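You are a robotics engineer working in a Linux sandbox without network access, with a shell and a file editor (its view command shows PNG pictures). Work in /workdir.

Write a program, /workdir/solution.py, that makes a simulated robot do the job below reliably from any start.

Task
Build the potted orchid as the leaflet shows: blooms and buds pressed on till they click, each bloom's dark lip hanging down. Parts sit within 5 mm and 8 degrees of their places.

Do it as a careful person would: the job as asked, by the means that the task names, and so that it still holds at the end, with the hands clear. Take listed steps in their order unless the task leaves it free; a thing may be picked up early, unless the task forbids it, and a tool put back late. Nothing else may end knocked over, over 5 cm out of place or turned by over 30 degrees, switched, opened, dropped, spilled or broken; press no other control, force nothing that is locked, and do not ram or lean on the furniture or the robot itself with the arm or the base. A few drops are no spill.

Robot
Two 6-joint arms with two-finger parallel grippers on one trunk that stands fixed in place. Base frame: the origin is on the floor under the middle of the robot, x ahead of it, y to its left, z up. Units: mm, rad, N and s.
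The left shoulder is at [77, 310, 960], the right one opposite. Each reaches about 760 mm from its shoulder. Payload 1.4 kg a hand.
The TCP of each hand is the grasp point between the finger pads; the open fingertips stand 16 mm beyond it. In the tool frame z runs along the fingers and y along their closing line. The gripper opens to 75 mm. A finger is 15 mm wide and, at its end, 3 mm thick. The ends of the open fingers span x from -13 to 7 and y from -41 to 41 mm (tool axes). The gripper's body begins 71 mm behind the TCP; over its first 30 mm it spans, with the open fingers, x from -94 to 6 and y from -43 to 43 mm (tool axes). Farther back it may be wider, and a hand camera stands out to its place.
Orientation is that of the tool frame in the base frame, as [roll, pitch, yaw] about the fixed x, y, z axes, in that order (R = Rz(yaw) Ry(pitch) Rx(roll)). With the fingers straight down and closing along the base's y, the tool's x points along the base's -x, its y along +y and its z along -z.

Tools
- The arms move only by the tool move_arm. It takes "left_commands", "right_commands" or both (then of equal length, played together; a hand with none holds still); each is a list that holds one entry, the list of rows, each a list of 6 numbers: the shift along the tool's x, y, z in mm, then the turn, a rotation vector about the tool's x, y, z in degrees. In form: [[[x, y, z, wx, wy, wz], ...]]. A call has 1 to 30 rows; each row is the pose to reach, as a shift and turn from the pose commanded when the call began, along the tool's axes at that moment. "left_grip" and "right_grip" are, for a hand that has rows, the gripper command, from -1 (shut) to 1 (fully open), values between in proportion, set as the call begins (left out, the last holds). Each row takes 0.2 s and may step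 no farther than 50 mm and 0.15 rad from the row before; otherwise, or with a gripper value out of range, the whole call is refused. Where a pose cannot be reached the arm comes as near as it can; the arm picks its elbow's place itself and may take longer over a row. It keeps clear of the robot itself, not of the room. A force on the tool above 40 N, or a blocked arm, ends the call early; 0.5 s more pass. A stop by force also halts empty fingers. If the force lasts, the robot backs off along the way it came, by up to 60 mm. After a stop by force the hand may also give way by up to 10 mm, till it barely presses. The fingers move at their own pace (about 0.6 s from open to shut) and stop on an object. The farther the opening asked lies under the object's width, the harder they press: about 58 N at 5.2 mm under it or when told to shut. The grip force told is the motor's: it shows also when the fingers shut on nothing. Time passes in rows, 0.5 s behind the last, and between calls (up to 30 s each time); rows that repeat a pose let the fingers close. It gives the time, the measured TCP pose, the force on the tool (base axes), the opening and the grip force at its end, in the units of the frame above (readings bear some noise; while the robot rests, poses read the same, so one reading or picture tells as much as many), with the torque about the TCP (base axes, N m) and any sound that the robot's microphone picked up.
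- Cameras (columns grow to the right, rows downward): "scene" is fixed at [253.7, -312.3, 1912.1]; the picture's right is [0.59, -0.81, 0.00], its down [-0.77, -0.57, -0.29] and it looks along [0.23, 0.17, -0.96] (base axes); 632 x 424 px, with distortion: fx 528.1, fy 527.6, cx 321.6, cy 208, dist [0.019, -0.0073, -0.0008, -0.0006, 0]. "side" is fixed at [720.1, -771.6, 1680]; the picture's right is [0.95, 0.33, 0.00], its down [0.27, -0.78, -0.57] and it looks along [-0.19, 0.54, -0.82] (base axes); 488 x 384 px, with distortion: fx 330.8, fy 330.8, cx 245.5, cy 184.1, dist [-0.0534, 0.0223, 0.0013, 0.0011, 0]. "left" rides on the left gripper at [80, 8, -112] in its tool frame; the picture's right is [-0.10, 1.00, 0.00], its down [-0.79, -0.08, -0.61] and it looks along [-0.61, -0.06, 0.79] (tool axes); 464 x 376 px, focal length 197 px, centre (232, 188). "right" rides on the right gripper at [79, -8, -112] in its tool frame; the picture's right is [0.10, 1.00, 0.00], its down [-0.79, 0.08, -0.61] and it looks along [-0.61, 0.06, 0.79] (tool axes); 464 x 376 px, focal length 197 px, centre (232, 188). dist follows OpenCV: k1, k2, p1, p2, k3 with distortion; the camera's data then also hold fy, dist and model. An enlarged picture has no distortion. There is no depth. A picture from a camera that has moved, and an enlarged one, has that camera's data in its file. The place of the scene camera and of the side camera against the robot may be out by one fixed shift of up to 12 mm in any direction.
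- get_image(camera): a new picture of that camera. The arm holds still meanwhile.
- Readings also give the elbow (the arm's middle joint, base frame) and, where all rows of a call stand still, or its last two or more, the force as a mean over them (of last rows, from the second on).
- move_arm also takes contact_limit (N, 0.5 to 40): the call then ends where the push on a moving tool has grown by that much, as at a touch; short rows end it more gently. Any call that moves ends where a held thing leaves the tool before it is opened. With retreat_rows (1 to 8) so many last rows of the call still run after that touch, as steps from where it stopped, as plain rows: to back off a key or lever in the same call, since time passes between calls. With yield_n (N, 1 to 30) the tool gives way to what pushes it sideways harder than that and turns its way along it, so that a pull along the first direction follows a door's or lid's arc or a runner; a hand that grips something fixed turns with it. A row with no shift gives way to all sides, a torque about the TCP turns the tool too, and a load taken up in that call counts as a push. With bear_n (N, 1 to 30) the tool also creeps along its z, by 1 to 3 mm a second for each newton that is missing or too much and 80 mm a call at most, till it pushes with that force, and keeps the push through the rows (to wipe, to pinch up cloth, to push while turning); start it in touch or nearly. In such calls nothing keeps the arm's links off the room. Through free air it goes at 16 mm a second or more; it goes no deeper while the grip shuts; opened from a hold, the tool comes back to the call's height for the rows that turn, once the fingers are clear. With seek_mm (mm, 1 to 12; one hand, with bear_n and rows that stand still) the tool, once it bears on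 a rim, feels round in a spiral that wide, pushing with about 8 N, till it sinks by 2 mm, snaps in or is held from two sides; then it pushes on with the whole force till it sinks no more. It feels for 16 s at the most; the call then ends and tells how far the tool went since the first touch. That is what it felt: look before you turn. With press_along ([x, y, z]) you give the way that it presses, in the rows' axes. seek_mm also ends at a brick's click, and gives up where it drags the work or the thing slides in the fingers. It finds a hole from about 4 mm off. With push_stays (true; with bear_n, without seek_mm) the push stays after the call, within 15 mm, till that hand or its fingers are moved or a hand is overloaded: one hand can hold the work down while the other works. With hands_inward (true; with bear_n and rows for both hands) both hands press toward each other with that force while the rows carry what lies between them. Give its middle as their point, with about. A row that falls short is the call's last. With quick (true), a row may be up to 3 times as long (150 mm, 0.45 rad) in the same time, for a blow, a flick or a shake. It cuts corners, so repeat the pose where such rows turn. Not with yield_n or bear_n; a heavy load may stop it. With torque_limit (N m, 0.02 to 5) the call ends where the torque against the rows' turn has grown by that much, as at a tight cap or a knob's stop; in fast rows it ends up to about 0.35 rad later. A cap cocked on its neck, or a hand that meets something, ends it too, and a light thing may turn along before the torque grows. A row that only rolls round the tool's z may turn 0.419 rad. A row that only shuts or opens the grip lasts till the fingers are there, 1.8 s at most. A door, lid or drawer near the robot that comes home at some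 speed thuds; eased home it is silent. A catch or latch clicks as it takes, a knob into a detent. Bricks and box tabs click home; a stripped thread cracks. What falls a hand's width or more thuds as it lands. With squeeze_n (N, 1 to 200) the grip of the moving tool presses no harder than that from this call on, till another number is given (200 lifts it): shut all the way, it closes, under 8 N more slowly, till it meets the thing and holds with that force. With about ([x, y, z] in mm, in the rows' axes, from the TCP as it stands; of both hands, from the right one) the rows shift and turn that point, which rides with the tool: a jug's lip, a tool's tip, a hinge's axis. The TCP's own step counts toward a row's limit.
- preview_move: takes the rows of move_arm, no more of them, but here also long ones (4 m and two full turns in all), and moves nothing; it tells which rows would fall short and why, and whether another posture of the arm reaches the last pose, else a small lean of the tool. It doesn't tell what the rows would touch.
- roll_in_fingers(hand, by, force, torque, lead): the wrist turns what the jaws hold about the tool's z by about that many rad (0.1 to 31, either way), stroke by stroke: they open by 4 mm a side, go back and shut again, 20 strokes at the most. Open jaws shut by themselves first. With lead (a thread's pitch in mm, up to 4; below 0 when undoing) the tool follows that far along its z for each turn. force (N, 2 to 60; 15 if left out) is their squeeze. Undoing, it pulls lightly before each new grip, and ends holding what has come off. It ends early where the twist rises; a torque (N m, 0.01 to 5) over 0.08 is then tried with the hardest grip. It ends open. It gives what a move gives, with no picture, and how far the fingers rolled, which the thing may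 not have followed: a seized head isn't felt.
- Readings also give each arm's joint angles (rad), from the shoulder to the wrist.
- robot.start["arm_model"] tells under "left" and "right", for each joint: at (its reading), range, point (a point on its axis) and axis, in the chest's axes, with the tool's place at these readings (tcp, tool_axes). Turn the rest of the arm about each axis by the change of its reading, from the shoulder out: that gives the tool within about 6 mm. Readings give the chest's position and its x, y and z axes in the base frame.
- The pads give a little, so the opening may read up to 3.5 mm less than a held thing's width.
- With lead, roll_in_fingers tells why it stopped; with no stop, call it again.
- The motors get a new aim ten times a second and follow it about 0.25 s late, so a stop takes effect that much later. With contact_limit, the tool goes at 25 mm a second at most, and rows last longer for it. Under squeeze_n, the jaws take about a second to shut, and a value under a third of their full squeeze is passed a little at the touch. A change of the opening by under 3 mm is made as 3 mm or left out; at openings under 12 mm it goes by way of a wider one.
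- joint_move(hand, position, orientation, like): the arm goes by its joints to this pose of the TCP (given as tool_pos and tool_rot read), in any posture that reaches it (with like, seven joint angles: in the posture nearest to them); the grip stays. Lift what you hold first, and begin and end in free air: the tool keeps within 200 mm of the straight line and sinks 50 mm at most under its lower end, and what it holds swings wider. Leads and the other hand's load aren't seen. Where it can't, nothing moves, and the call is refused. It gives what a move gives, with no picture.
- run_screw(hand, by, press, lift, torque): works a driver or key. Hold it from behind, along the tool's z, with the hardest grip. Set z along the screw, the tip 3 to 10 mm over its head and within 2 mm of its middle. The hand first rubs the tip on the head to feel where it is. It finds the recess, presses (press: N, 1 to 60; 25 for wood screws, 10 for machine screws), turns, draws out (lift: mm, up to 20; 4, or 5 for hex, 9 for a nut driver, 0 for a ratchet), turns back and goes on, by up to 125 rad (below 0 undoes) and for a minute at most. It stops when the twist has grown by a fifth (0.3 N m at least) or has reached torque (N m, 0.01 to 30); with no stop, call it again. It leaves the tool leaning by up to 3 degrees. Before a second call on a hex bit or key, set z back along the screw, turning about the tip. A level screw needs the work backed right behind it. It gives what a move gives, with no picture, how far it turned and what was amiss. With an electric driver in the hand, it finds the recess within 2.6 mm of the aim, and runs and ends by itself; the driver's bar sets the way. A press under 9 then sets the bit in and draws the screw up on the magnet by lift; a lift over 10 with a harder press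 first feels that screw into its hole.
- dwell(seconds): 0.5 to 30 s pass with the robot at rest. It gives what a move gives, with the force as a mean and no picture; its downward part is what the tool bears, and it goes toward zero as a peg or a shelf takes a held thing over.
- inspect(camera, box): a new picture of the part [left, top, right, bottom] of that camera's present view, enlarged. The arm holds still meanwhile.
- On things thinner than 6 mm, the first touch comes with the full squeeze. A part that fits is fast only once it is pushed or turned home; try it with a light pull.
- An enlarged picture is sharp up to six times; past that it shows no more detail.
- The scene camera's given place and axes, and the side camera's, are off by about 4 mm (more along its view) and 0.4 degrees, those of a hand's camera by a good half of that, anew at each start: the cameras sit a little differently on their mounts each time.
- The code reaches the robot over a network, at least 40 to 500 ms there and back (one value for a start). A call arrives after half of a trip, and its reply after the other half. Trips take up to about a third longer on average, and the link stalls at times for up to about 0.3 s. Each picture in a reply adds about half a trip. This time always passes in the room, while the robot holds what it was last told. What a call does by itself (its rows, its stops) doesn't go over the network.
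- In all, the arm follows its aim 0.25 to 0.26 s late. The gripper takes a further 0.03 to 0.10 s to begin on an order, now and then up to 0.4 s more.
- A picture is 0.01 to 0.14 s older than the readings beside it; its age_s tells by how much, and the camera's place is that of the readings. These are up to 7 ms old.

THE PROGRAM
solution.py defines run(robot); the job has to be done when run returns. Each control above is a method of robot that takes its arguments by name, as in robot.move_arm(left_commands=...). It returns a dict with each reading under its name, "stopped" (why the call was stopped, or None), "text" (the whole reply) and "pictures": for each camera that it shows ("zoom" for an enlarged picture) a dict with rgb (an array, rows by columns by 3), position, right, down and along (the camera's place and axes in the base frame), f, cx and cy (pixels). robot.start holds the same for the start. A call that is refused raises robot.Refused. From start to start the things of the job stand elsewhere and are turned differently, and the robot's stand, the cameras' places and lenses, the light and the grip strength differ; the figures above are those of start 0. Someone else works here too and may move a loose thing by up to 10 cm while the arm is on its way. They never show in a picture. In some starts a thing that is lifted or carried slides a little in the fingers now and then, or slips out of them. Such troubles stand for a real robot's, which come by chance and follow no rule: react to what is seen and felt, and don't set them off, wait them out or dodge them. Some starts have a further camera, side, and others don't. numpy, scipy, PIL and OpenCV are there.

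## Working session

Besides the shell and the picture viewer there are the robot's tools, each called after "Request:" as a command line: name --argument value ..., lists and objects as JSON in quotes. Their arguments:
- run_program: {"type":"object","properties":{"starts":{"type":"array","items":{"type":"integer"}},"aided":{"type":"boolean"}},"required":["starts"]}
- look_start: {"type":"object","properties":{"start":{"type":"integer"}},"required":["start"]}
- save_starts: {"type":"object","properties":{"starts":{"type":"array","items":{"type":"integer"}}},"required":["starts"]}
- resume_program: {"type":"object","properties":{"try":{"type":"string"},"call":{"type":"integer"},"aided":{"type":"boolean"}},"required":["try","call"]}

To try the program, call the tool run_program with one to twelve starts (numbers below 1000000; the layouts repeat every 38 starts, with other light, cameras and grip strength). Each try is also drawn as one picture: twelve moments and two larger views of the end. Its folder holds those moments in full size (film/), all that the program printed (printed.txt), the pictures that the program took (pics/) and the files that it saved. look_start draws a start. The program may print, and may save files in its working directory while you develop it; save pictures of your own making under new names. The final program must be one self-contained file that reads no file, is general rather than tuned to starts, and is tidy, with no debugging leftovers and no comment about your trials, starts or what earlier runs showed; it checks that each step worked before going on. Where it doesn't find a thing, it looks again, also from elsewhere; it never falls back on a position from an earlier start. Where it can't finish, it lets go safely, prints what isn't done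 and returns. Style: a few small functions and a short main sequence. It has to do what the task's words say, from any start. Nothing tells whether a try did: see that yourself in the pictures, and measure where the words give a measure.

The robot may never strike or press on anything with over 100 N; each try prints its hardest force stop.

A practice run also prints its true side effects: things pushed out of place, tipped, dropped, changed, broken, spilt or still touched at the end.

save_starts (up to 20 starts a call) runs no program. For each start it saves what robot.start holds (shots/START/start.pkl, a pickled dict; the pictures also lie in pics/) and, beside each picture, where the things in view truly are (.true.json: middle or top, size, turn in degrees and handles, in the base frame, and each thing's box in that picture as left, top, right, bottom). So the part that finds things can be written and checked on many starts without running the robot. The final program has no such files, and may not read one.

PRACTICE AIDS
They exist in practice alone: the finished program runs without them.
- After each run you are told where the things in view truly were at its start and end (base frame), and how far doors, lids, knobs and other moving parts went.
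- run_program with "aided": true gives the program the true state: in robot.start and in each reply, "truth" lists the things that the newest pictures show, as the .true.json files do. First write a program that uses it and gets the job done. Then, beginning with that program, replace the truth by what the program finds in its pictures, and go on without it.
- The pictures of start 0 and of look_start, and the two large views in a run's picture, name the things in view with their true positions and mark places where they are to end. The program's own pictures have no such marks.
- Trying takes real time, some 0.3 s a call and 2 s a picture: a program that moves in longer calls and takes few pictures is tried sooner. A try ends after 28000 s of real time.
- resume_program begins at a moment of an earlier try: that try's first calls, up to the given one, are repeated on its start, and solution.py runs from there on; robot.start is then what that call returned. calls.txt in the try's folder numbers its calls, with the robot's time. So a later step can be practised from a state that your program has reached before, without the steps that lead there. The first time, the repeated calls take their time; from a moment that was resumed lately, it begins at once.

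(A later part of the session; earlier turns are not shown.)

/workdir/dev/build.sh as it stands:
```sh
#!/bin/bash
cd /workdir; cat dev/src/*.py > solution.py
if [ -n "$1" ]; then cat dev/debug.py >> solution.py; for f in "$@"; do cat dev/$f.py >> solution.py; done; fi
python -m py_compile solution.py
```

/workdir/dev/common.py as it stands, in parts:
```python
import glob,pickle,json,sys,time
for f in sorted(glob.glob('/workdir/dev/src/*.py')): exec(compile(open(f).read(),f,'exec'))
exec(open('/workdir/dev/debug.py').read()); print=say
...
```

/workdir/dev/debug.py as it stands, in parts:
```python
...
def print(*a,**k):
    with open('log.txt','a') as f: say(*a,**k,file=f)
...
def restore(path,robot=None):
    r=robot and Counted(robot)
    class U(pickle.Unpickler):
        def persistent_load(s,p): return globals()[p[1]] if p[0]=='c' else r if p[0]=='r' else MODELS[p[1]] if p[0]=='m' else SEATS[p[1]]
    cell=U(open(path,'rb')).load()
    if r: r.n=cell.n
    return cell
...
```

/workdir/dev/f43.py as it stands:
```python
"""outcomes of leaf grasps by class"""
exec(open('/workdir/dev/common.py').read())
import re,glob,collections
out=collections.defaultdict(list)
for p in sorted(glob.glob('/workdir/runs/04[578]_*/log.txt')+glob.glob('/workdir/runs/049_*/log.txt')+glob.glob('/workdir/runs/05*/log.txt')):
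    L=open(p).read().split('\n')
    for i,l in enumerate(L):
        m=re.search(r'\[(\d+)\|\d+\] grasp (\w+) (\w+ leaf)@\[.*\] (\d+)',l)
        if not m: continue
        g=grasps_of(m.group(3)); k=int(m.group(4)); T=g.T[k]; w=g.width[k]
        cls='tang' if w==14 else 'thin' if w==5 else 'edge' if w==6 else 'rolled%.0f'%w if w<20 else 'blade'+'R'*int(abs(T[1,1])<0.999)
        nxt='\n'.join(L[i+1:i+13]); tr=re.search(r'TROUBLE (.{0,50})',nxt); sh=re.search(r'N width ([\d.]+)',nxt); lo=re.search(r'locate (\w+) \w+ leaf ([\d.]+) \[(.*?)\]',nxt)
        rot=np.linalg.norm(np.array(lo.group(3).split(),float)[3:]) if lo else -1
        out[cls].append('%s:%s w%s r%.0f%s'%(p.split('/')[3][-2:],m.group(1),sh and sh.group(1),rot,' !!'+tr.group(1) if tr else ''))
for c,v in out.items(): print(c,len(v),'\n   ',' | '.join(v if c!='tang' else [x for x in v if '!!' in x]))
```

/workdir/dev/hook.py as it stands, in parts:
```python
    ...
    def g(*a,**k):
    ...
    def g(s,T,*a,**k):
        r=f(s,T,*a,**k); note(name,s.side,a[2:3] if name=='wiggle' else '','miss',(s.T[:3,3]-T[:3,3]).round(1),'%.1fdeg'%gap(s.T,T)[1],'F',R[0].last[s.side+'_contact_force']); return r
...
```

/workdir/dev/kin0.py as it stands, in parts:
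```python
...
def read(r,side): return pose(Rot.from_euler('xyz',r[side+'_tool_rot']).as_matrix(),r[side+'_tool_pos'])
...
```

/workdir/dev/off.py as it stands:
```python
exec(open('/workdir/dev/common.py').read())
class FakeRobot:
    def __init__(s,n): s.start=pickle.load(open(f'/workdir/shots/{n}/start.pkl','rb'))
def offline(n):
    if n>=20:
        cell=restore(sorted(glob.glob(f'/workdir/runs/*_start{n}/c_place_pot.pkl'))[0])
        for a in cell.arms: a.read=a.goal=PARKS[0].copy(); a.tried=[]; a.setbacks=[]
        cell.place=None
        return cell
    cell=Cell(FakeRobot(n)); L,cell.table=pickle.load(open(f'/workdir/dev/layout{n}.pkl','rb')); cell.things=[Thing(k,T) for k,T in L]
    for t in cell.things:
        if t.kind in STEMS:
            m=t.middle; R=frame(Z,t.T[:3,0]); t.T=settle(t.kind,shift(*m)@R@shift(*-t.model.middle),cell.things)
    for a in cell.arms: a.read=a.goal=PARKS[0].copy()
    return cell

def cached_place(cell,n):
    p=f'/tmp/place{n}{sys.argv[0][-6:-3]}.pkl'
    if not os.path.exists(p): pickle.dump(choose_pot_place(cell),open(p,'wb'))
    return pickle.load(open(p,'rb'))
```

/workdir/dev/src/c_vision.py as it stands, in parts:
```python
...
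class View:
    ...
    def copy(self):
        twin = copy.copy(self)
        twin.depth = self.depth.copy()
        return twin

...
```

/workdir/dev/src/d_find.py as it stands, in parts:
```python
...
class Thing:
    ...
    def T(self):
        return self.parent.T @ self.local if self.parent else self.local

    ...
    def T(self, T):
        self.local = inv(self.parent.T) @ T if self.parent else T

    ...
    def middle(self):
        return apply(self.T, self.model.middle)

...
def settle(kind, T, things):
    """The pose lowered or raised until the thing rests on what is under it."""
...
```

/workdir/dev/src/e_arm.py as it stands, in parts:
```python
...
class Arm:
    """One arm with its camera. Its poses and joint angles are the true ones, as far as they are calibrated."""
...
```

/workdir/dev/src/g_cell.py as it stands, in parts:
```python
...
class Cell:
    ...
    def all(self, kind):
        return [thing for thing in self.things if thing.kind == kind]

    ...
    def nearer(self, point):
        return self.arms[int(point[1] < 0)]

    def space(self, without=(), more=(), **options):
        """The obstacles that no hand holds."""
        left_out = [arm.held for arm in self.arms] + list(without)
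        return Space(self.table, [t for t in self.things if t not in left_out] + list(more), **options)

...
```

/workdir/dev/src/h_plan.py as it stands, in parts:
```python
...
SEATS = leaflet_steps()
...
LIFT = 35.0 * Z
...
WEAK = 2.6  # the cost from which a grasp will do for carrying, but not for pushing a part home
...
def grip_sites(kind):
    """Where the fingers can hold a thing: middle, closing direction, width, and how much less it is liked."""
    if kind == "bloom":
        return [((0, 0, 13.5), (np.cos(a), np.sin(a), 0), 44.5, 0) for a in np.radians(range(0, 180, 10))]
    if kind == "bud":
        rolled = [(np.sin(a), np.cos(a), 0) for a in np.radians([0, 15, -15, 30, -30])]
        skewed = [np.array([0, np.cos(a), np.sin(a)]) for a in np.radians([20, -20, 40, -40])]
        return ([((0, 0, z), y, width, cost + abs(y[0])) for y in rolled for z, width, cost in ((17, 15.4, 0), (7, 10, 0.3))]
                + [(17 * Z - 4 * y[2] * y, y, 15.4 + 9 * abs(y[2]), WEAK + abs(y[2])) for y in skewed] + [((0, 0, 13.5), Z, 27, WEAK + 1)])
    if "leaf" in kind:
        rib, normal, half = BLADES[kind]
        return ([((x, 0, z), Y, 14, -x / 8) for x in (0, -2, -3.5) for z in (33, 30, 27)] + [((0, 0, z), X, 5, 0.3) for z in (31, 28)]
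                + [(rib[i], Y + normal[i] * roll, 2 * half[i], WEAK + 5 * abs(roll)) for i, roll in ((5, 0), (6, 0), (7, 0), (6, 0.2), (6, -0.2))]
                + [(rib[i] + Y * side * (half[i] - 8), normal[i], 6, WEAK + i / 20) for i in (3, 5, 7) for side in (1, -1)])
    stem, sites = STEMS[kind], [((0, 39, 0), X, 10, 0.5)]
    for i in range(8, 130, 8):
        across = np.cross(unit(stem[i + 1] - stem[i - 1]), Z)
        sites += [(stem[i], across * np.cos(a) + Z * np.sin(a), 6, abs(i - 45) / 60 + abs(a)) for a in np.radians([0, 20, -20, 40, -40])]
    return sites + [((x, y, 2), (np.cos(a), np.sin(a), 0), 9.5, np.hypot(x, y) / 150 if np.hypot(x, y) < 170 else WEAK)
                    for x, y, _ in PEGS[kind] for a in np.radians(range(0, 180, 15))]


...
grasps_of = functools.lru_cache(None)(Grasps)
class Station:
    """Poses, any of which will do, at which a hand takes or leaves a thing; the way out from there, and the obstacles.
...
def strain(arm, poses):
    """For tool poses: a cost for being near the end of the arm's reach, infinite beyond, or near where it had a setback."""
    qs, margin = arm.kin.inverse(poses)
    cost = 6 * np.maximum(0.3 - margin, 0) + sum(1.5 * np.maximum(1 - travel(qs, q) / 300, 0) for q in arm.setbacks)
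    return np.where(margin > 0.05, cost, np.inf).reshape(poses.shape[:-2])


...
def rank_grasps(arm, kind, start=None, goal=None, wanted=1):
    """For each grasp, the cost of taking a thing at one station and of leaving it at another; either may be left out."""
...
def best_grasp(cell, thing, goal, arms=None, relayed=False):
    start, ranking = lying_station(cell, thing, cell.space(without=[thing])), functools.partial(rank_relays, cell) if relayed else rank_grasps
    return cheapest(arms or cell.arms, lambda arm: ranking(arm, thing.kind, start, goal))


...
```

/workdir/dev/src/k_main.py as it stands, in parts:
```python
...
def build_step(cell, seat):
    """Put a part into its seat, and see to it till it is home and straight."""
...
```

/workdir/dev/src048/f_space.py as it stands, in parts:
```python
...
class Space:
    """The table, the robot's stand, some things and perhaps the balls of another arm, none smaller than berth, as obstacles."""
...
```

```bash
cd /workdir; cat > dev/f50.py <<'EOF'
exec(open('/workdir/dev/off.py').read())
for n in range(33):
    try: cell=offline(n)
    except Exception as e: print(n,'none'); continue
    print(n,' '.join('%s r%.0f c%.1f'%(t.kind[0],np.linalg.norm((t.middle-cell.nearer(t.middle).kin.points[0])[:2]),best_grasp(cell,t,None)[0]) for t in cell.things if 'f' in t.kind[-1] or t.kind=='bud'),flush=True)
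EOF
export OMP_NUM_THREADS=1 OPENBLAS_NUM_THREADS=1; (ONLY=leaf timeout 280 python dev/f11.py 31 32 29 > /tmp/o2.txt 2>&1 &) ; time python dev/f50.py; sleep 100; cat /tmp/o2.txt
```

```text
0 l r462 c0.3 l r485 c0.3 s r508 c1.1 s r417 c0.3 b r481 c0.2 b r358 c0.2
1 l r491 c0.6 l r408 c0.9 s r518 c0.2 s r528 c0.1 b r492 c0.2 b r403 c0.2
2 l r388 c1.6 s r413 c2.6 s r299 c1.3 l r401 c2.9 b r250 c0.2
3 l r422 c2.6 l r329 c0.1 s r513 c0.3 s r376 c1.3 b r346 c0.2 b r287 c0.2
4 l r387 c1.3 l r631 c0.0 s r401 c2.6 s r372 c0.0 b r424 c0.2 b r269 c0.2
5 l r327 c1.9 l r385 c2.6 s r325 c2.4 s r357 c2.6 b r352 c0.2 b r196 c0.2
6 l r427 c2.1 l r373 c0.7 s r574 c1.0 s r503 c0.0 b r456 c0.2 b r252 c0.2
7 l r412 c2.1 l r339 c0.1 s r400 c0.0 s r509 c0.3 b r272 c0.2 b r312 c0.2
8 l r441 c0.7 l r444 c0.6 s r465 c1.1 s r394 c1.1 b r335 c0.2
9 l r362 c2.6 l r340 c2.6 s r239 cinf s r373 c2.6 b r219 c0.2
10 l r311 c1.8 l r394 c2.6 s r339 c0.0 s r503 c0.2 b r408 c0.2 b r218 c0.2
11 l r398 c1.5 l r463 c1.2 s r409 c1.2 s r367 c0.3 b r370 c0.2 b r396 c0.8
12 l r352 c1.4 l r383 c0.5 s r380 c2.6 s r371 c1.7 b r251 c0.2 b r210 c0.7
13 l r364 c1.8 l r395 c0.1 s r391 c2.6 s r342 c1.5 b r249 c0.2 b r222 c0.2
14 l r464 c0.3 l r461 c0.6 s r479 c0.5 s r561 c0.0 b r285 c0.2 b r325 c0.9
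15 l r427 c0.3 l r490 c0.3 s r438 c0.3 s r457 c0.3 b r382 c0.2 b r363 c0.2
16 l r398 c1.7 l r361 c2.6 s r350 c1.0 s r399 c2.1 b r377 c0.2 b r378 c0.2
17 l r360 c1.9 l r411 c2.6 s r386 c2.6 s r354 c1.4 b r402 c0.2 b r289 c0.2
18 l r406 c2.6 l r451 c0.0 s r392 c1.8 s r348 c1.9 b r237 c0.2 b r307 c0.2
19 l r415 c2.6 l r375 c1.9 s r330 c2.6 s r297 c0.0 b r383 c0.2 b r286 c0.9
20 l r462 c0.3 l r479 c1.5 s r448 c1.2 s r417 c1.1 b r317 c0.2 b r575 c1.0
21 l r528 c0.3 l r502 c0.3 s r452 c0.0 s r517 c0.3 b r404 c3.7 b r446 c0.2
22 l r414 c2.6 l r347 c0.0 s r491 c0.0 s r392 c2.6 b r494 c0.2 b r234 c0.2
23 l r378 c1.8 l r413 c1.3 s r328 c2.6 s r411 c1.7 b r385 c0.2 b r337 c0.3
24 l r415 c1.1 l r366 c0.2 s r479 c0.4 s r500 c0.2 b r283 c0.2 b r384 c0.2
25 l r372 c2.6 l r381 c0.2 s r363 c1.9 s r502 c0.0 b r243 c0.2 b r275 c0.2
26 l r510 c1.0 l r497 c0.3 s r419 c0.4 s r430 c0.4 b r571 c1.3 b r489 c0.3
27 l r374 c1.3 l r444 c1.3 s r388 c2.6 s r405 c2.6 b r359 c0.2 b r397 c0.2
28 l r500 c0.4 l r426 c0.0 s r487 c0.9 s r450 c0.4 b r352 c0.2 b r512 c0.2
29 l r387 c2.6 l r375 c2.6 s r425 c0.3 s r377 c0.3 b r253 c0.2 b r291 c0.2
30 l r497 c0.3 l r561 c0.3 s r509 c0.3 s r524 c0.4 b r417 c0.2 b r597 c0.3
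31 l r471 c1.2 l r482 c0.3 s r497 c1.1 s r425 c1.1 b r609 c4.2 b r373 c0.2
32 l r424 c1.2 l r455 c1.3 s r378 c1.2 s r407 c1.2 b r471 c0.2 b r355 c0.2
real	0m42.238s
user	0m41.542s
sys	0m0.209s
```

```bash
cd /workdir; export OMP_NUM_THREADS=1 OPENBLAS_NUM_THREADS=1; ONLY=leaf timeout 250 python dev/f11.py 9; cat /tmp/o2.txt
```

```text
 START 9 [506. -87.] [470. -75.] [stuck sle(215,-118)] | [stuck sle(215,-118)] |  0:l3.3{a66} 1:[lle(323,-85) r2.6>341,-340] r0.3 2:r3.4{a78} 3:[stuck sle(215,-118)] !! no hand gets hold of a short leaf  time 113
shove START 31 [655. -72.] [ 494. -105.] [sle(457,-147) r1.7>465,-329] [lle(477,-79) r1.8>505,-399] [bbl(547,-144) r1.3>441,204] [stuck bbl(707,32)] | [stuck bbl(707,32)] |  0:r0.6 1:r0.6 2:r1.1 3:[sle(465,-12) r3.1>479,-375] r0.6 time 204
```

```bash
cd /workdir; export OMP_NUM_THREADS=1 OPENBLAS_NUM_THREADS=1; cat > /tmp/t.py <<'EOF'
exec(open('/workdir/dev/off.py').read())
cell=offline(9); t=[t for t in cell.all('short leaf') if t.middle[0]<230][0]
print(cell.table, t.T, settle(t.kind,t.T,cell.things)[2,3], cell.all('rack')[0].T)
sp=cell.space(without=[t])
for arm in cell.arms:
    print(arm.side, rank_grasps(arm,t.kind,Station(t.T,LIFT,sp)).min(), rank_grasps(arm,t.kind,Station(t.T,LIFT,Space(cell.table,[]))).min(), np.isfinite(strain(arm,t.T@grasps_of(t.kind).T)).sum())
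EOF
python /tmp/t.py; ls -d runs/*_start9; cat dev/src/f_space.py | sed -n 1,75p; python - <<'EOF'
from PIL import Image
im=Image.open('/workdir/shots/9/pics/000_scene.png'); im.resize((1264,848),Image.LANCZOS).save('/tmp/a.png')
EOF
```

```text
[[ 196. -642.]
 [ 876.  538.]] [[   0.03   -1.      0.02  213.21]
 [   0.89    0.04    0.45 -162.6 ]
 [  -0.45    0.      0.89  741.68]
 [   0.      0.      0.      1.  ]] 741.6043980652192 [[  1.     0.    -0.   279.12]
 [ -0.     1.     0.   -50.37]
 [  0.    -0.     1.   740.  ]
 [  0.     0.     0.     1.  ]]
left inf 4.2354278413289865 299
right inf 3.2110954366498263 759
runs/013_start9
runs/035_start9
runs/036_start9
runs/037_start9
runs/038_start9


# ---------------------------------------------------------------- keeping clear

ROBOT_BOXES = [((-300, -450, 0), (180, 450, 874)), ((-90, -50, 0), (20, 50, 1800)), ((-300, 500, 0), (215, 1000, 920)),
               ((0, 240, 0), (125, 360, 1010)), ((0, -360, 0), (125, -240, 1010))]
ROOM = 14.0  # mm kept free around an arm that travels
LINK_ROOM = 17.0  # mm more kept between a link and the things or the other arm
BALL_SIZES = np.array([3.5, 8, 12, 18, 38, LINK])


def box_distance(points, low, high):
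    out = np.maximum(np.asarray(low) - points, points - np.asarray(high))
    return np.linalg.norm(np.maximum(out, 0), axis=-1) + np.minimum(out.max(-1), 0)


def past_robot(eyes, point):
    """Whether the lines of sight from some places to a point miss the robot's stand."""
    rays = point + np.multiply.outer(np.linspace(0.1, 1, 12), eyes - point)
    return np.all([box_distance(rays, *corners).min(0) > 0 for corners in ROBOT_BOXES], 0)


def gap_to(tree, balls, enough):
    """The gap between each ball and some points, counted up to a limit."""
    gaps = np.full(balls.shape[:-1], float(enough))
    for group in balls[..., 3] < 10, balls[..., 3] >= 10:
        part = balls[group]
        gaps[group] = tree.query(part[:, :3], distance_upper_bound=part[:, 3].max(initial=0) + enough)[0] - part[:, 3]
    return np.minimum(gaps, enough)


class Space:
    """The table, the robot's stand, some things and perhaps the balls of another arm, none smaller than berth, as obstacles."""

    def __init__(self, table, things, balls=None, margin=0.0, berth=12.0):
        self.table, self.margin = table, margin
        self.stand, self.flat = [(np.eye(4), *corners) for corners in ROBOT_BOXES], [(np.eye(4), (*table[0], 0), (*table[1], TABLE))]
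        self.flat += [(inv(t.T), t.model.vertices.min(0), t.model.vertices.max(0)) for t in things if t.kind in FIXTURES]
        self.trees = [(cKDTree(np.concatenate([np.zeros((1, 3))] + [t.skin for t in things if t.kind not in FIXTURES + ("leaflet",)])), 0)]
        self.trees += [(cKDTree(t.skin), 15) for t in things if t.kind == "leaflet"]
        if balls is not None:
            sizes = np.maximum(BALL_SIZES[np.searchsorted(BALL_SIZES, balls[:, 3])], berth)
            self.trees += [(cKDTree(balls[sizes == size, :3]), size) for size in set(sizes)]

    def clearance(self, balls, enough=25.0, furniture=True):
        """For sets of balls (n, k, 4), the least gap of each to the obstacles, counted up to a limit."""
        links, balls = balls[..., 3:] == LINK, balls + [0, 0, 0, self.margin]
        wide = balls + [0, 0, 0, LINK_ROOM]
        guarded = np.where(links, wide, balls)
        gaps = np.min([gap_to(tree, wide if thick == LINK else guarded, enough + thick) - thick for tree, thick in self.trees], 0)
        low, back = balls[..., 2] - balls[..., 3] < TABLE + 30 + enough, balls[..., 0] - balls[..., 3] < 215 + enough
        for boxes, near, spare in ((self.flat, low, 0), (self.stand, back, self.margin + 8)) if furniture else ():
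            for T, *corners in boxes:
                gaps[near] = np.minimum(gaps[near], box_distance(apply(T, balls[near, :3]), *corners) - balls[near, 3] + spare)
        return gaps.min(1)

    def room(self, arm, poses, width, load=None, enough=ROOM):
        """For tool poses: the clearance of the arm, or a number far below zero where it can't reach."""
        qs, margin = arm.kin.inverse(poses)
        gaps = np.full(len(qs), -99.0)
        reached = np.flatnonzero(margin > 0.045)
        for part in np.array_split(reached, len(reached) // 400 + 1) if len(reached) else ():
            gaps[part] = self.clearance(arm.balls(qs[part], np.broadcast_to(width, len(qs))[part], load), enough)
        return gaps


def travel(a, b):
    return np.linalg.norm((a - b) * LEVER, axis=-1)


def waypoints(arm, ends, n=500):
    """Joint angles to try on the way: behind and above its ends at first, then farther and farther afield."""
    rng = np.random.default_rng(0)
    near = [shift(z=up) @ T @ shift(z=-back) for up, back in ((0, 50), (50, 0), (70, 70), (0, 120), (150, 0)) for T in arm.kin.chain(ends)[0]]
    qs, margin = arm.kin.inverse(np.array(near))
```

View /tmp/a.png

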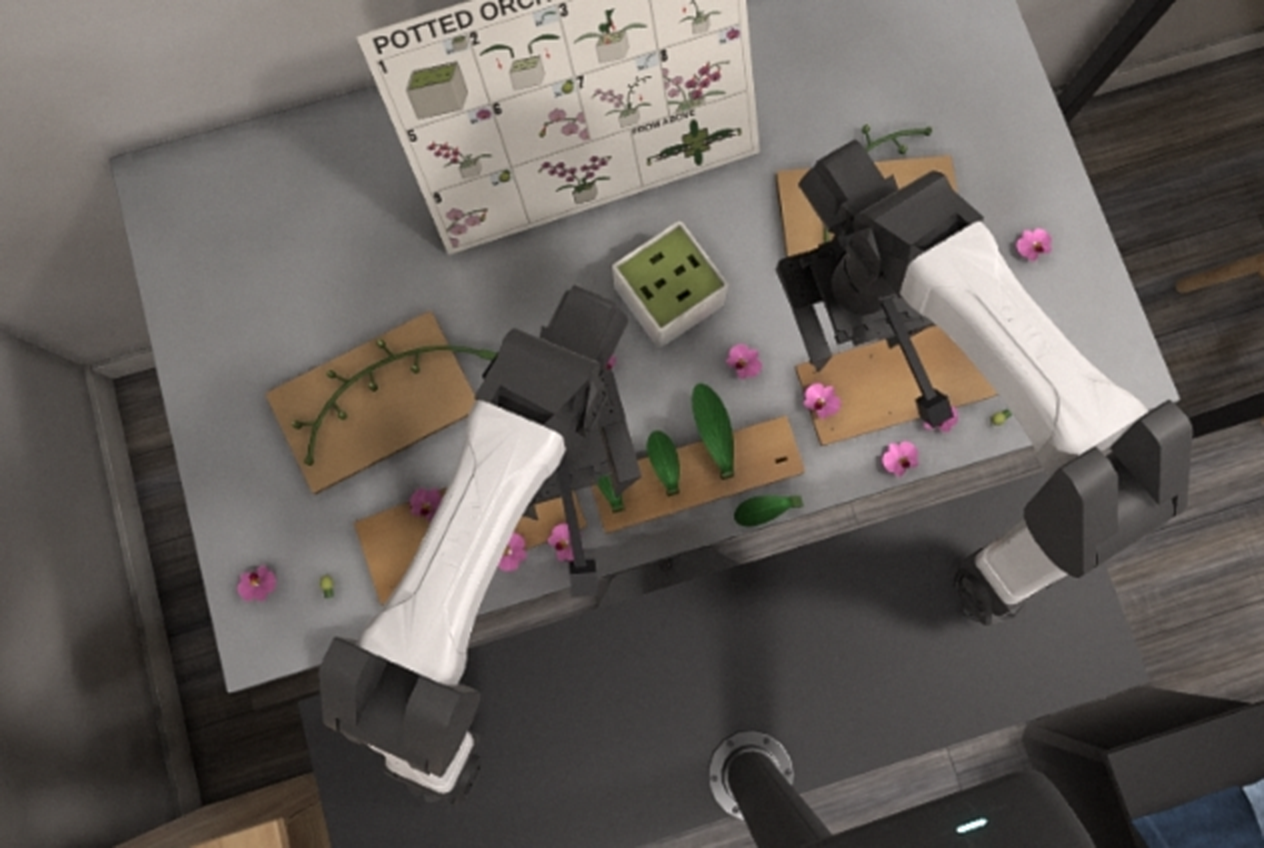

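```bash
cd /workdir; export OMP_NUM_THREADS=1 OPENBLAS_NUM_THREADS=1; grep -n "take.*short leaf\|short leaf@\[ 21" runs/03[5-8]_start9/log.txt | cut -c1-200; tail -2 runs/038_start9/printed.txt; cat > /tmp/t.py <<'EOF'
src=open('/workdir/dev/common.py').read().replace("dev/src/*","dev/src048/*"); exec(src); exec(open('/workdir/dev/off.py').read().split('\n',1)[1])
cell=offline(9); t=[t for t in cell.all('short leaf') if t.middle[0]<230][0]
sp=cell.space(without=[t]); g=grasps_of(t.kind)
for arm in cell.arms:
    c=rank_grasps(arm,t.kind,Station(t.T,LIFT,sp),wanted=100)
    for k in np.argsort(c)[:8]:
        if c[k]<99: print(arm.side,c[k].round(1),g.cost[k].round(1),g.width[k],g.T[k][:3,3],g.T[k][:3,1],(t.T@g.T[k])[:3,2],(t.T@g.T[k])[:3,0])
EOF
python /tmp/t.py; python dev/f43.py | tail -22 | cut -c1-200
```

```text
runs/037_start9/log.txt:129:  [231|530] take left short leaf tcp in thing [35.8 -0.  59.8] z [-0.21 -0.   -0.98] y [-0.  1.  0.] tilt 16
runs/037_start9/log.txt:142:   [245|554] take right short leaf tcp in thing [-9.9 -0.3 36.2] z [ 0.95  0.   -0.3 ] y [-0.  1. -0.] tilt 66
runs/037_start9/log.txt:184: [288|615] move_aside short leaf@[ 215 -118  749] S[ 450. -136.  790.]
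runs/037_start9/log.txt:185:  [288|615] find_stopover short leaf@[ 215 -118  749] S[ 450. -136.  790.]
runs/037_start9/log.txt:187:  [288|615] examine left short leaf@[ 215 -118  749] T[ 219. -101.  776.]
runs/038_start9/log.txt:154:  [239|514] take right short leaf tcp in thing [37.   0.7 58.6] z [-0.31  0.   -0.95] y [0.01 1.   0.  ] tilt 22
runs/038_start9/log.txt:167:   [252|538] take left short leaf tcp in thing [-10.1   0.3  38. ] z [ 0.95  0.   -0.31] y [-0.  1. -0.] tilt 35
runs/038_start9/log.txt:194: [280|582] find_stopover short leaf@[ 215 -118  749] S[ 452. -130.  794.]
runs/038_start9/log.txt:196: [280|582] move_aside short leaf@[ 215 -118  749] S[348.  -7. 742.]
runs/038_start9/log.txt:197:  [280|582] examine right short leaf@[ 215 -118  749] T[ 217. -149.  783.]
runs/038_start9/log.txt:199:  [286|603] grasp right short leaf@[ 211 -119  751] 955
runs/038_start9/log.txt:203:   [293|612] take right short leaf tcp in thing [-7.  -1.1 44. ] z [ 0.5   0.26 -0.83] y [-0.1   0.96  0.25] tilt 16
runs/038_start9/log.txt:217:  [312|647] take right short leaf tcp in thing [-2.6  0.1 39.6] z [ 0.01 -0.   -1.  ] y [-0.01 -1.    0.  ] tilt 27

done 18 troubles 11 calls 1808 t 3607.0 pics 748 cpu 457 real 4191
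left 2.8 2.8 16.75 [-1.27 -1.66 39.93] [ 0.1  -0.97 -0.24] [-0.23 -0.69 -0.69] [-0.14  0.72 -0.68]
left 2.9 2.8 16.75 [-4.21 -1.86 39.55] [ 0.1  -0.97 -0.24] [-0.27 -0.33 -0.9 ] [-0.03  0.94 -0.34]
left 2.9 2.8 16.75 [-0.53 -1.56 39.83] [ 0.1  -0.97 -0.24] [-0.22 -0.76 -0.61] [-0.16  0.65 -0.74]
left 3.2 3.2 16.75 [-2.29 -2.84 44.24] [ 0.1  -0.97 -0.24] [-0.26 -0.52 -0.81] [-0.09  0.85 -0.52]
left 3.2 3.2 16.75 [ 1.29 -2.39 43.86] [ 0.1  -0.97 -0.24] [-0.22 -0.76 -0.61] [-0.16  0.65 -0.74]
left 3.2 3.2 16.75 [ 0.12 -2.57 44.11] [ 0.1  -0.97 -0.24] [-0.23 -0.69 -0.69] [-0.14  0.72 -0.68]
left 3.2 3.2 16.75 [-1.08 -2.72 44.24] [ 0.1  -0.97 -0.24] [-0.25 -0.61 -0.76] [-0.11  0.79 -0.6 ]
left 3.2 3.2 16.75 [-3.49 -2.93 44.12] [ 0.1  -0.97 -0.24] [-0.26 -0.43 -0.86] [-0.06  0.9  -0.43]
right 2.8 2.8 16.75 [-7.76 -1.56 36.96] [-0.1   0.97  0.24] [-0.16  0.65 -0.74] [-0.22 -0.76 -0.61]
right 2.8 2.8 16.75 [-7.29 -1.66 37.53] [-0.1   0.97  0.24] [-0.18  0.57 -0.8 ] [-0.2  -0.82 -0.53]
right 2.8 2.8 16.75 [-5.55 -1.84 38.94] [-0.1   0.97  0.24] [-0.24  0.28 -0.93] [-0.13 -0.96 -0.26]
right 2.9 2.8 16.75 [-8.16 -1.45 36.34] [-0.1   0.97  0.24] [-0.14  0.72 -0.68] [-0.23 -0.69 -0.69]
right 3.1 3.1 18.95 [-8.45 -2.16 35.23] [-0.16  0.9   0.4 ] [-0.2   0.81 -0.55] [-0.4  -0.58 -0.71]
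right 3.1 3.1 18.95 [-7.24 -2.75 37.02] [-0.16  0.9   0.4 ] [-0.31  0.59 -0.74] [-0.32 -0.8  -0.51]
right 3.1 3.1 18.95 [-8.11 -2.39 35.86] [-0.16  0.9   0.4 ] [-0.24  0.75 -0.62] [-0.38 -0.66 -0.65]
right 3.1 3.1 18.95 [-7.71 -2.59 36.46] [-0.16  0.9   0.4 ] [-0.28  0.67 -0.68] [-0.35 -0.73 -0.58]Traceback (most recent call last):
  File "/workdir/dev/f43.py", line 10, in <module>
    g=grasps_of(m.group(3)); k=int(m.group(4)); T=g.T[k]; w=g.width[k]
                                                  ~~~^^^
IndexError: index 3460 is out of bounds for axis 0 with size 3258
```

```bash
cd /workdir; export OMP_NUM_THREADS=1 OPENBLAS_NUM_THREADS=1; sed "s#exec(open('/workdir/dev/common.py').read())#exec(open('/workdir/dev/common.py').read().replace('dev/src/*','dev/src048/*'))#" dev/f43.py > /tmp/t.py; python /tmp/t.py 2>&1 | grep -i roll | cut -c1-260; n=$(grep -n "388\|thud" runs/048_start31/log.txt | head -1 | cut -d: -f1); sed -n "$((n-12)),$((n+5))p" runs/048_start31/log.txt | cut -c1-200
```

```text
rolled19 3 
  [216|657] approach right  miss [-0.4  0.2  0.8] 0.2deg F [1.2, 0.0, 4.0]
  [219|662] enter right  miss [1.1 0.5 3.1] 0.7deg F [2.4, 0.2, 7.2]
  [221|664] shut right 40 N width 49.9
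  [223|670] locate True pot 0.54 [-0.1  1.7 -0.2 -0.  -0.  -1. ]
  [225|673] locate True pot 0.49 [-0.4  0.4 -1.  -0.  -0.   0.1]
  [227|675] locate True pot 0.47 [ 0.   0.6 -0.8 -0.  -0.   0.2]
  [231|683] locate True pot 0.96 [ 3.5 -1.9 -1.1  0.   0.  -0.7]
 [231|683] search
CHECKPOINT c_clear_away call 241 t 691 pics 81 cpu 263 real 871
[241|690] clear_away
CHECKPOINT c_build_step00 call 241 t 691 pics 81 cpu 268 real 875
[241|690] build_step #0 long leaf
 [241|690] examine right long leaf@[ 505 -388  759] T[ 518. -335.  797.]
  [245|718] locate True long leaf 0.93 [13.8  2.4 -5.5  0.9 -5.2 -1.1]
 [245|718] grasp right long leaf@[ 504 -398  754] 1151
  [250|732] approach right  miss [0.2 0.6 2.3] 0.4deg F [0.7, 0.4, 3.1]
  [251|734] enter right  miss [ 0.5 -0.  -0.3] 0.3deg F [0.9, 1.0, 2.8]
  [253|737] shut right 35 N width 13.1
```

```bash
cd /workdir; cat dev/f43.py; python /tmp/t.py | cut -c1-250 | tail -20; n=$(grep -n "TXT" runs/048_start31/log.txt | head -1 | cut -d: -f1); sed -n "$((n-8)),$((n+5))p" runs/048_start31/log.txt | cut -c1-200
```

```text
"""outcomes of leaf grasps by class"""
exec(open('/workdir/dev/common.py').read())
import re,glob,collections
out=collections.defaultdict(list)
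for p in sorted(glob.glob('/workdir/runs/04[578]_*/log.txt')+glob.glob('/workdir/runs/049_*/log.txt')+glob.glob('/workdir/runs/05*/log.txt')):
    L=open(p).read().split('\n')
    for i,l in enumerate(L):
        m=re.search(r'\[(\d+)\|\d+\] grasp (\w+) (\w+ leaf)@\[.*\] (\d+)',l)
        if not m: continue
        g=grasps_of(m.group(3)); k=int(m.group(4)); T=g.T[k]; w=g.width[k]
        cls='tang' if w==14 else 'thin' if w==5 else 'edge' if w==6 else 'rolled%.0f'%w if w<20 else 'blade'+'R'*int(abs(T[1,1])<0.999)
        nxt='\n'.join(L[i+1:i+13]); tr=re.search(r'TROUBLE (.{0,50})',nxt); sh=re.search(r'N width ([\d.]+)',nxt); lo=re.search(r'locate (\w+) \w+ leaf ([\d.]+) \[(.*?)\]',nxt)
        rot=np.linalg.norm(np.array(lo.group(3).split(),float)[3:]) if lo else -1
        out[cls].append('%s:%s w%s r%.0f%s'%(p.split('/')[3][-2:],m.group(1),sh and sh.group(1),rot,' !!'+tr.group(1) if tr else ''))
for c,v in out.items(): print(c,len(v),'\n   ',' | '.join(v if c!='tang' else [x for x in v if '!!' in x]))
tang 83 
    58:520 w14.6 r-1 !!the right arm fell short: stopped in row 9 (right  | 61:230 w14.3 r6 !!the hands can't pass a short leaf on | 61:258 w13.1 r4 !!the hands can't pass a short leaf on | 65:62 w14.7 r-1 !!the right arm fell short: stopped in row 9
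blade 15 
    24:290 w32.6 r4 | 59:127 w39.0 r6 !!a place is beyond the right arm's reach | 59:236 w39.0 r1 | 61:61 w38.4 r1 | 61:114 w39.1 r1 | 61:211 w32.9 r3 | 61:328 w32.9 r1 | 63:226 w38.6 r5 | 63:321 w33.0 r3 | 65:248 w33.0 r3 | 65:308 w33.0 r1 | 29:77 w
edge 4 
    58:548 w7.6 r2 | 58:569 w5.6 r3 | 29:216 w7.8 r8 | 31:579 w7.0 r4
rolled19 3 
    30:98 w14.9 r-1 !!the right arm fell short: stopped in row 5 (right  | 31:323 wNone r-1 !!the left arm fell short: stopped in row 1 (left ha | 31:485 wNone r1 !!the fingers missed a short leaf
thin 9 
    31:365 w4.2 r2 | 31:518 w4.2 r1 | 31:539 w4.2 r2 | 31:559 w4.2 r1 | 31:628 w4.8 r2 | 31:686 w4.2 r1 | 32:345 w4.0 r1 !!the hands can't pass a short leaf on | 32:385 w4.2 r0 | 32:472 w4.2 r1
 [319|882] find_stopover long leaf@[494 360 752] S[ 493. -140.  794.]
  [319|882] -> [4.5,S[ 497. -197.  740.]] cpu 1.9
 [319|882] move_aside long leaf@[494 360 752] S[ 497. -197.  740.]
  [319|882] examine left long leaf@[494 360 752] T[470. 416. 783.]
   [323|896] locate True long leaf 0.74 [-0.3  1.4 -1.6 -0.  -2.4  0.3]
  [323|896] grasp left long leaf@[496 362 753] 1717
   [326|903] approach left  miss [-0.7  0.6 -0.3] 0.3deg F [0.1, 2.5, 3.9]
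   [327|905] enter left  miss [0.3 1.3 1.1] 0.2deg F [-5.0, -1.9, 3.1]
  [328] TXT heard: thud
  [328] TXT stopped in row 1 (left hand): the force on the tool passed its limit at 388 N (the readings are from after the stop); the commanded pose is now the measured one
   [329|908] TROUBLE the left arm fell short: stopped in row 1 (left hand): the force on the tool passed its limit at 388 N (the readings are from after the stop); the commanded pose is now the measur
build_step: the left arm fell short: stopped in row 1 (left hand): the force on the tool passed its limit at 388 N (the readings are from after the stop); the commanded pose is now the measured one
[329|908] free_hands
[331|920] search
```

```bash
cd /workdir; cat > /tmp/e5.py <<'EOF'
import sys; sys.path.insert(0,'/workdir/dev'); from ed import *
sub('h','''                + [(rib[i], Y + normal[i] * roll,''','''                + [((-2, 0, 33), (-0.4 * roll, 1, roll), 17, WEAK + 4) for roll in (0.25, -0.25)]
                + [(rib[i], Y + normal[i] * roll,''')
EOF
python /tmp/e5.py; export OMP_NUM_THREADS=1 OPENBLAS_NUM_THREADS=1; (ONLY=bud timeout 280 python dev/f11.py 31 > /tmp/o3.txt 2>&1 &); ONLY=leaf timeout 250 python dev/f11.py 9; cat /tmp/o2.txt; sleep 30; cat /tmp/o3.txt; cat dev/x20.py; head -c 1500 dev/mock.py
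```

```text
 START 9 [506. -87.] [470. -75.] | |  0:l3.4{a60} 1:[lle(323,-85) r2.6>295,-457] r0.3 2:r3.4{a78} 3:[sle(215,-118) l6.6>371,57] r0.4 time 64
shove START 31 [655. -72.] [ 494. -105.] [sle(457,-147) r1.7>465,-329] [lle(477,-79) r1.8>505,-399] [bbl(547,-144) r1.3>441,204] [stuck bbl(707,32)] | [stuck bbl(707,32)] |  0:r0.6 1:r0.6 2:r1.1 3:[sle(465,-12) r3.1>479,-375] r0.6 time 204
shove START 31 [655. -72.] [ 494. -105.] [sle(457,-147) r2.4>498,-457] [lle(477,-79) r1.6>504,-299] [bbl(547,-144) r1.3>449,202] [stuck bbl(707,32)] | [stuck bbl(707,32)] | Traceback (most recent call last):
  File "/workdir/dev/f11.py", line 33, in <module>
    goal=seat_station(cell,seat,[x for x in cell.things if x.parent or x.kind=='pot'])
  File "/workdir/dev/src/h_plan.py", line 178, in seat_station
    base, short, space, pinches = next(part for part in plant if part.kind == seat.base), seat.slack / 2, Space(cell.table, plant), {}
                                  ~~~~^^^^^^^^^^^^^^^^^^^^^^^^^^^^^^^^^^^^^^^^^^^^^^^^^^
StopIteration


def go_on(cell):
    cell.place=pickle.load(open('/tmp/place21f11.pkl','rb'))
    LIMIT['troubles']=3
    attempt(cell,place_pot,tries=4); attempt(cell,clear_away,tries=2); checkpoint(cell,'c_placed')
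def run(robot):
    cell=restore('/workdir/runs/042_start21/c_place_pot.pkl',robot)
    guarded(go_on,cell)
"""Kinematic dry run with blank hand pictures: python dev/mock.py START (scene tiles from runs/013)"""
import sys,pickle,runpy,os,copy,glob,numpy as np
from scipy.spatial.transform import Rotation
g=runpy.run_path('/workdir/solution.py'); globals().update({k:v for k,v in g.items() if not k.startswith('__') and k!='print'})
class Mock:
    class Refused(Exception): pass
    def __init__(s,n):
        s.start=pickle.load(open(f'/workdir/shots/{n}/start.pkl','rb')); s.K={d:Kinematics(s.start,d) for d in SIDES}; s.n=0; s.w={d:75 for d in SIDES}
        s.T={d:s.K[d].forward(np.array(s.start[d+'_joint angles'])[Kinematics.JOINTS]) for d in SIDES}; s.k=0
        s.tiles=pickle.load(open(glob.glob(f'/workdir/runs/013_start{n}/log.pkl')[0],'rb'))['tiles']
    def r(s,pics={}):
        r={k:v for k,v in s.start.items()}; r['pictures']=pics; r['text']='chest'; s.n+=1
        for d in SIDES: r[d+'_joint angles']=np.insert(s.K[d].inverse(s.T[d])[0][0],2,0).tolist(); r[d+'_width']=s.w[d]; r[d+'_tool_pos']=s.T[d][:3,3].tolist()
        return r
    def move_arm(s,**k):
        for d in SIDES:
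            if d+'_commands' in k:
                rows=np.array(k[d+'_commands'][0]); assert len(rows)<=30; T0=P=s.T[d]
                if d+'_grip' in k: s.w[d]=37.5*(1+k[d+'_grip'])
                for row in rows:
                    T=T0@untwist(row*[1,1,1,*[np.pi/180]*3]); a,b=gap(P,T)
                    if a>50 or b>8.59: raise s.Refused(f'step {a} {b}')
                    if s.K[d].inverse(T
```

```bash
cd /workdir; cat > dev/smoke.py <<'EOF'
"""runs build steps with ideal arms and stubbed looks, for name errors"""
exec(open('/workdir/dev/common.py').read())
import symtable,builtins
src=''.join(open(f).read() for f in sorted(glob.glob('/workdir/dev/src/*.py'))); top=symtable.symtable(src,'s','exec')
defined={s.get_name() for s in top.get_symbols() if s.is_assigned() or s.is_imported() or s.is_namespace()}; used=set()
def walk(t):
    for s in t.get_symbols():
        if s.is_referenced() and s.is_global(): used.add(s.get_name())
        if t.get_type()=='function' and s.is_local() and not s.is_referenced() and not s.is_parameter() and s.get_name()!='_' and not any(s.get_name() in c.get_identifiers() for c in t.get_children()): print('unused local',t.get_name(),s.get_name())
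    for c in t.get_children(): walk(c)
walk(top); print('undefined',used-defined-set(dir(builtins)),'unused',defined-used)
if len(sys.argv)>1:
    def send(s,poses,**o):
        s.command=poses[-1]; s.read=s.goal.copy(); s.pressed=False
    def grip(s,width,force=200):
        s.width=width or WID[0]; s.heard+='snap'*(force>=CLICK[0])
    Arm.send,Arm.grip=send,grip; WID=[0]; CLICK=[34]
    _grasp=grasp
    def grasp(cell,arm,thing,k): WID[0]=grasps_of(thing.kind).width[k]; _grasp(cell,arm,thing,k)
    def examine(cell,arm,thing,P=None): return thing
    def check_hold(*a): pass
    def comes_along(*a): return False
    def look(*a): return True
    for k,click in (1,34),(5,34),(6,99),(11,34),(12,34):
        cell=restore(f'/workdir/runs/048_start32/c_build_step{k:02d}.pkl'); CLICK[0]=click
        for a in cell.arms: a.tried=[]; a.setbacks=[]
        try: build_step(cell,SEATS[k]); print(k,SEATS[k] in cell.done)
        except Trouble as e: print(k,'trouble',e)
EOF
export OMP_NUM_THREADS=1 OPENBLAS_NUM_THREADS=1; time python dev/smoke.py 1; dev/build.sh states hook; cp -r dev/src dev/src049
```

```text
unused local __init__ ahead
unused local gripper_model side
unused local fit reach
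unused local finger_balls inner
unused local past_robot rays
unused local clearance guarded
unused local way_out way
unused local space left_out
unused local survey height
unused local survey width
unused local grip_sites rib
unused local grip_sites normal
unused local grip_sites half
unused local grip_sites across
unused local __init__ tree
unused local __init__ back
unused local __init__ wider
unused local __init__ least
unused local resting_places flat
unused local resting_places rng
unused local resting_places low
unused local resting_places high
unused local find_stopover relayed
unused local hook_poses over
unused local longest_stroke space
unused local clear_grasps space
unused local other_guesses outward
unused local close_views marks
unused local watch obstacles
unused local choose_variant base
unused local choose_variant space
undefined set() unused {'leaf_model', 'run', 'spike_model'}
1 True
5 True
6 True
11 True
12 True
real	1m7.743s
user	1m7.293s
sys	0m0.432s
```

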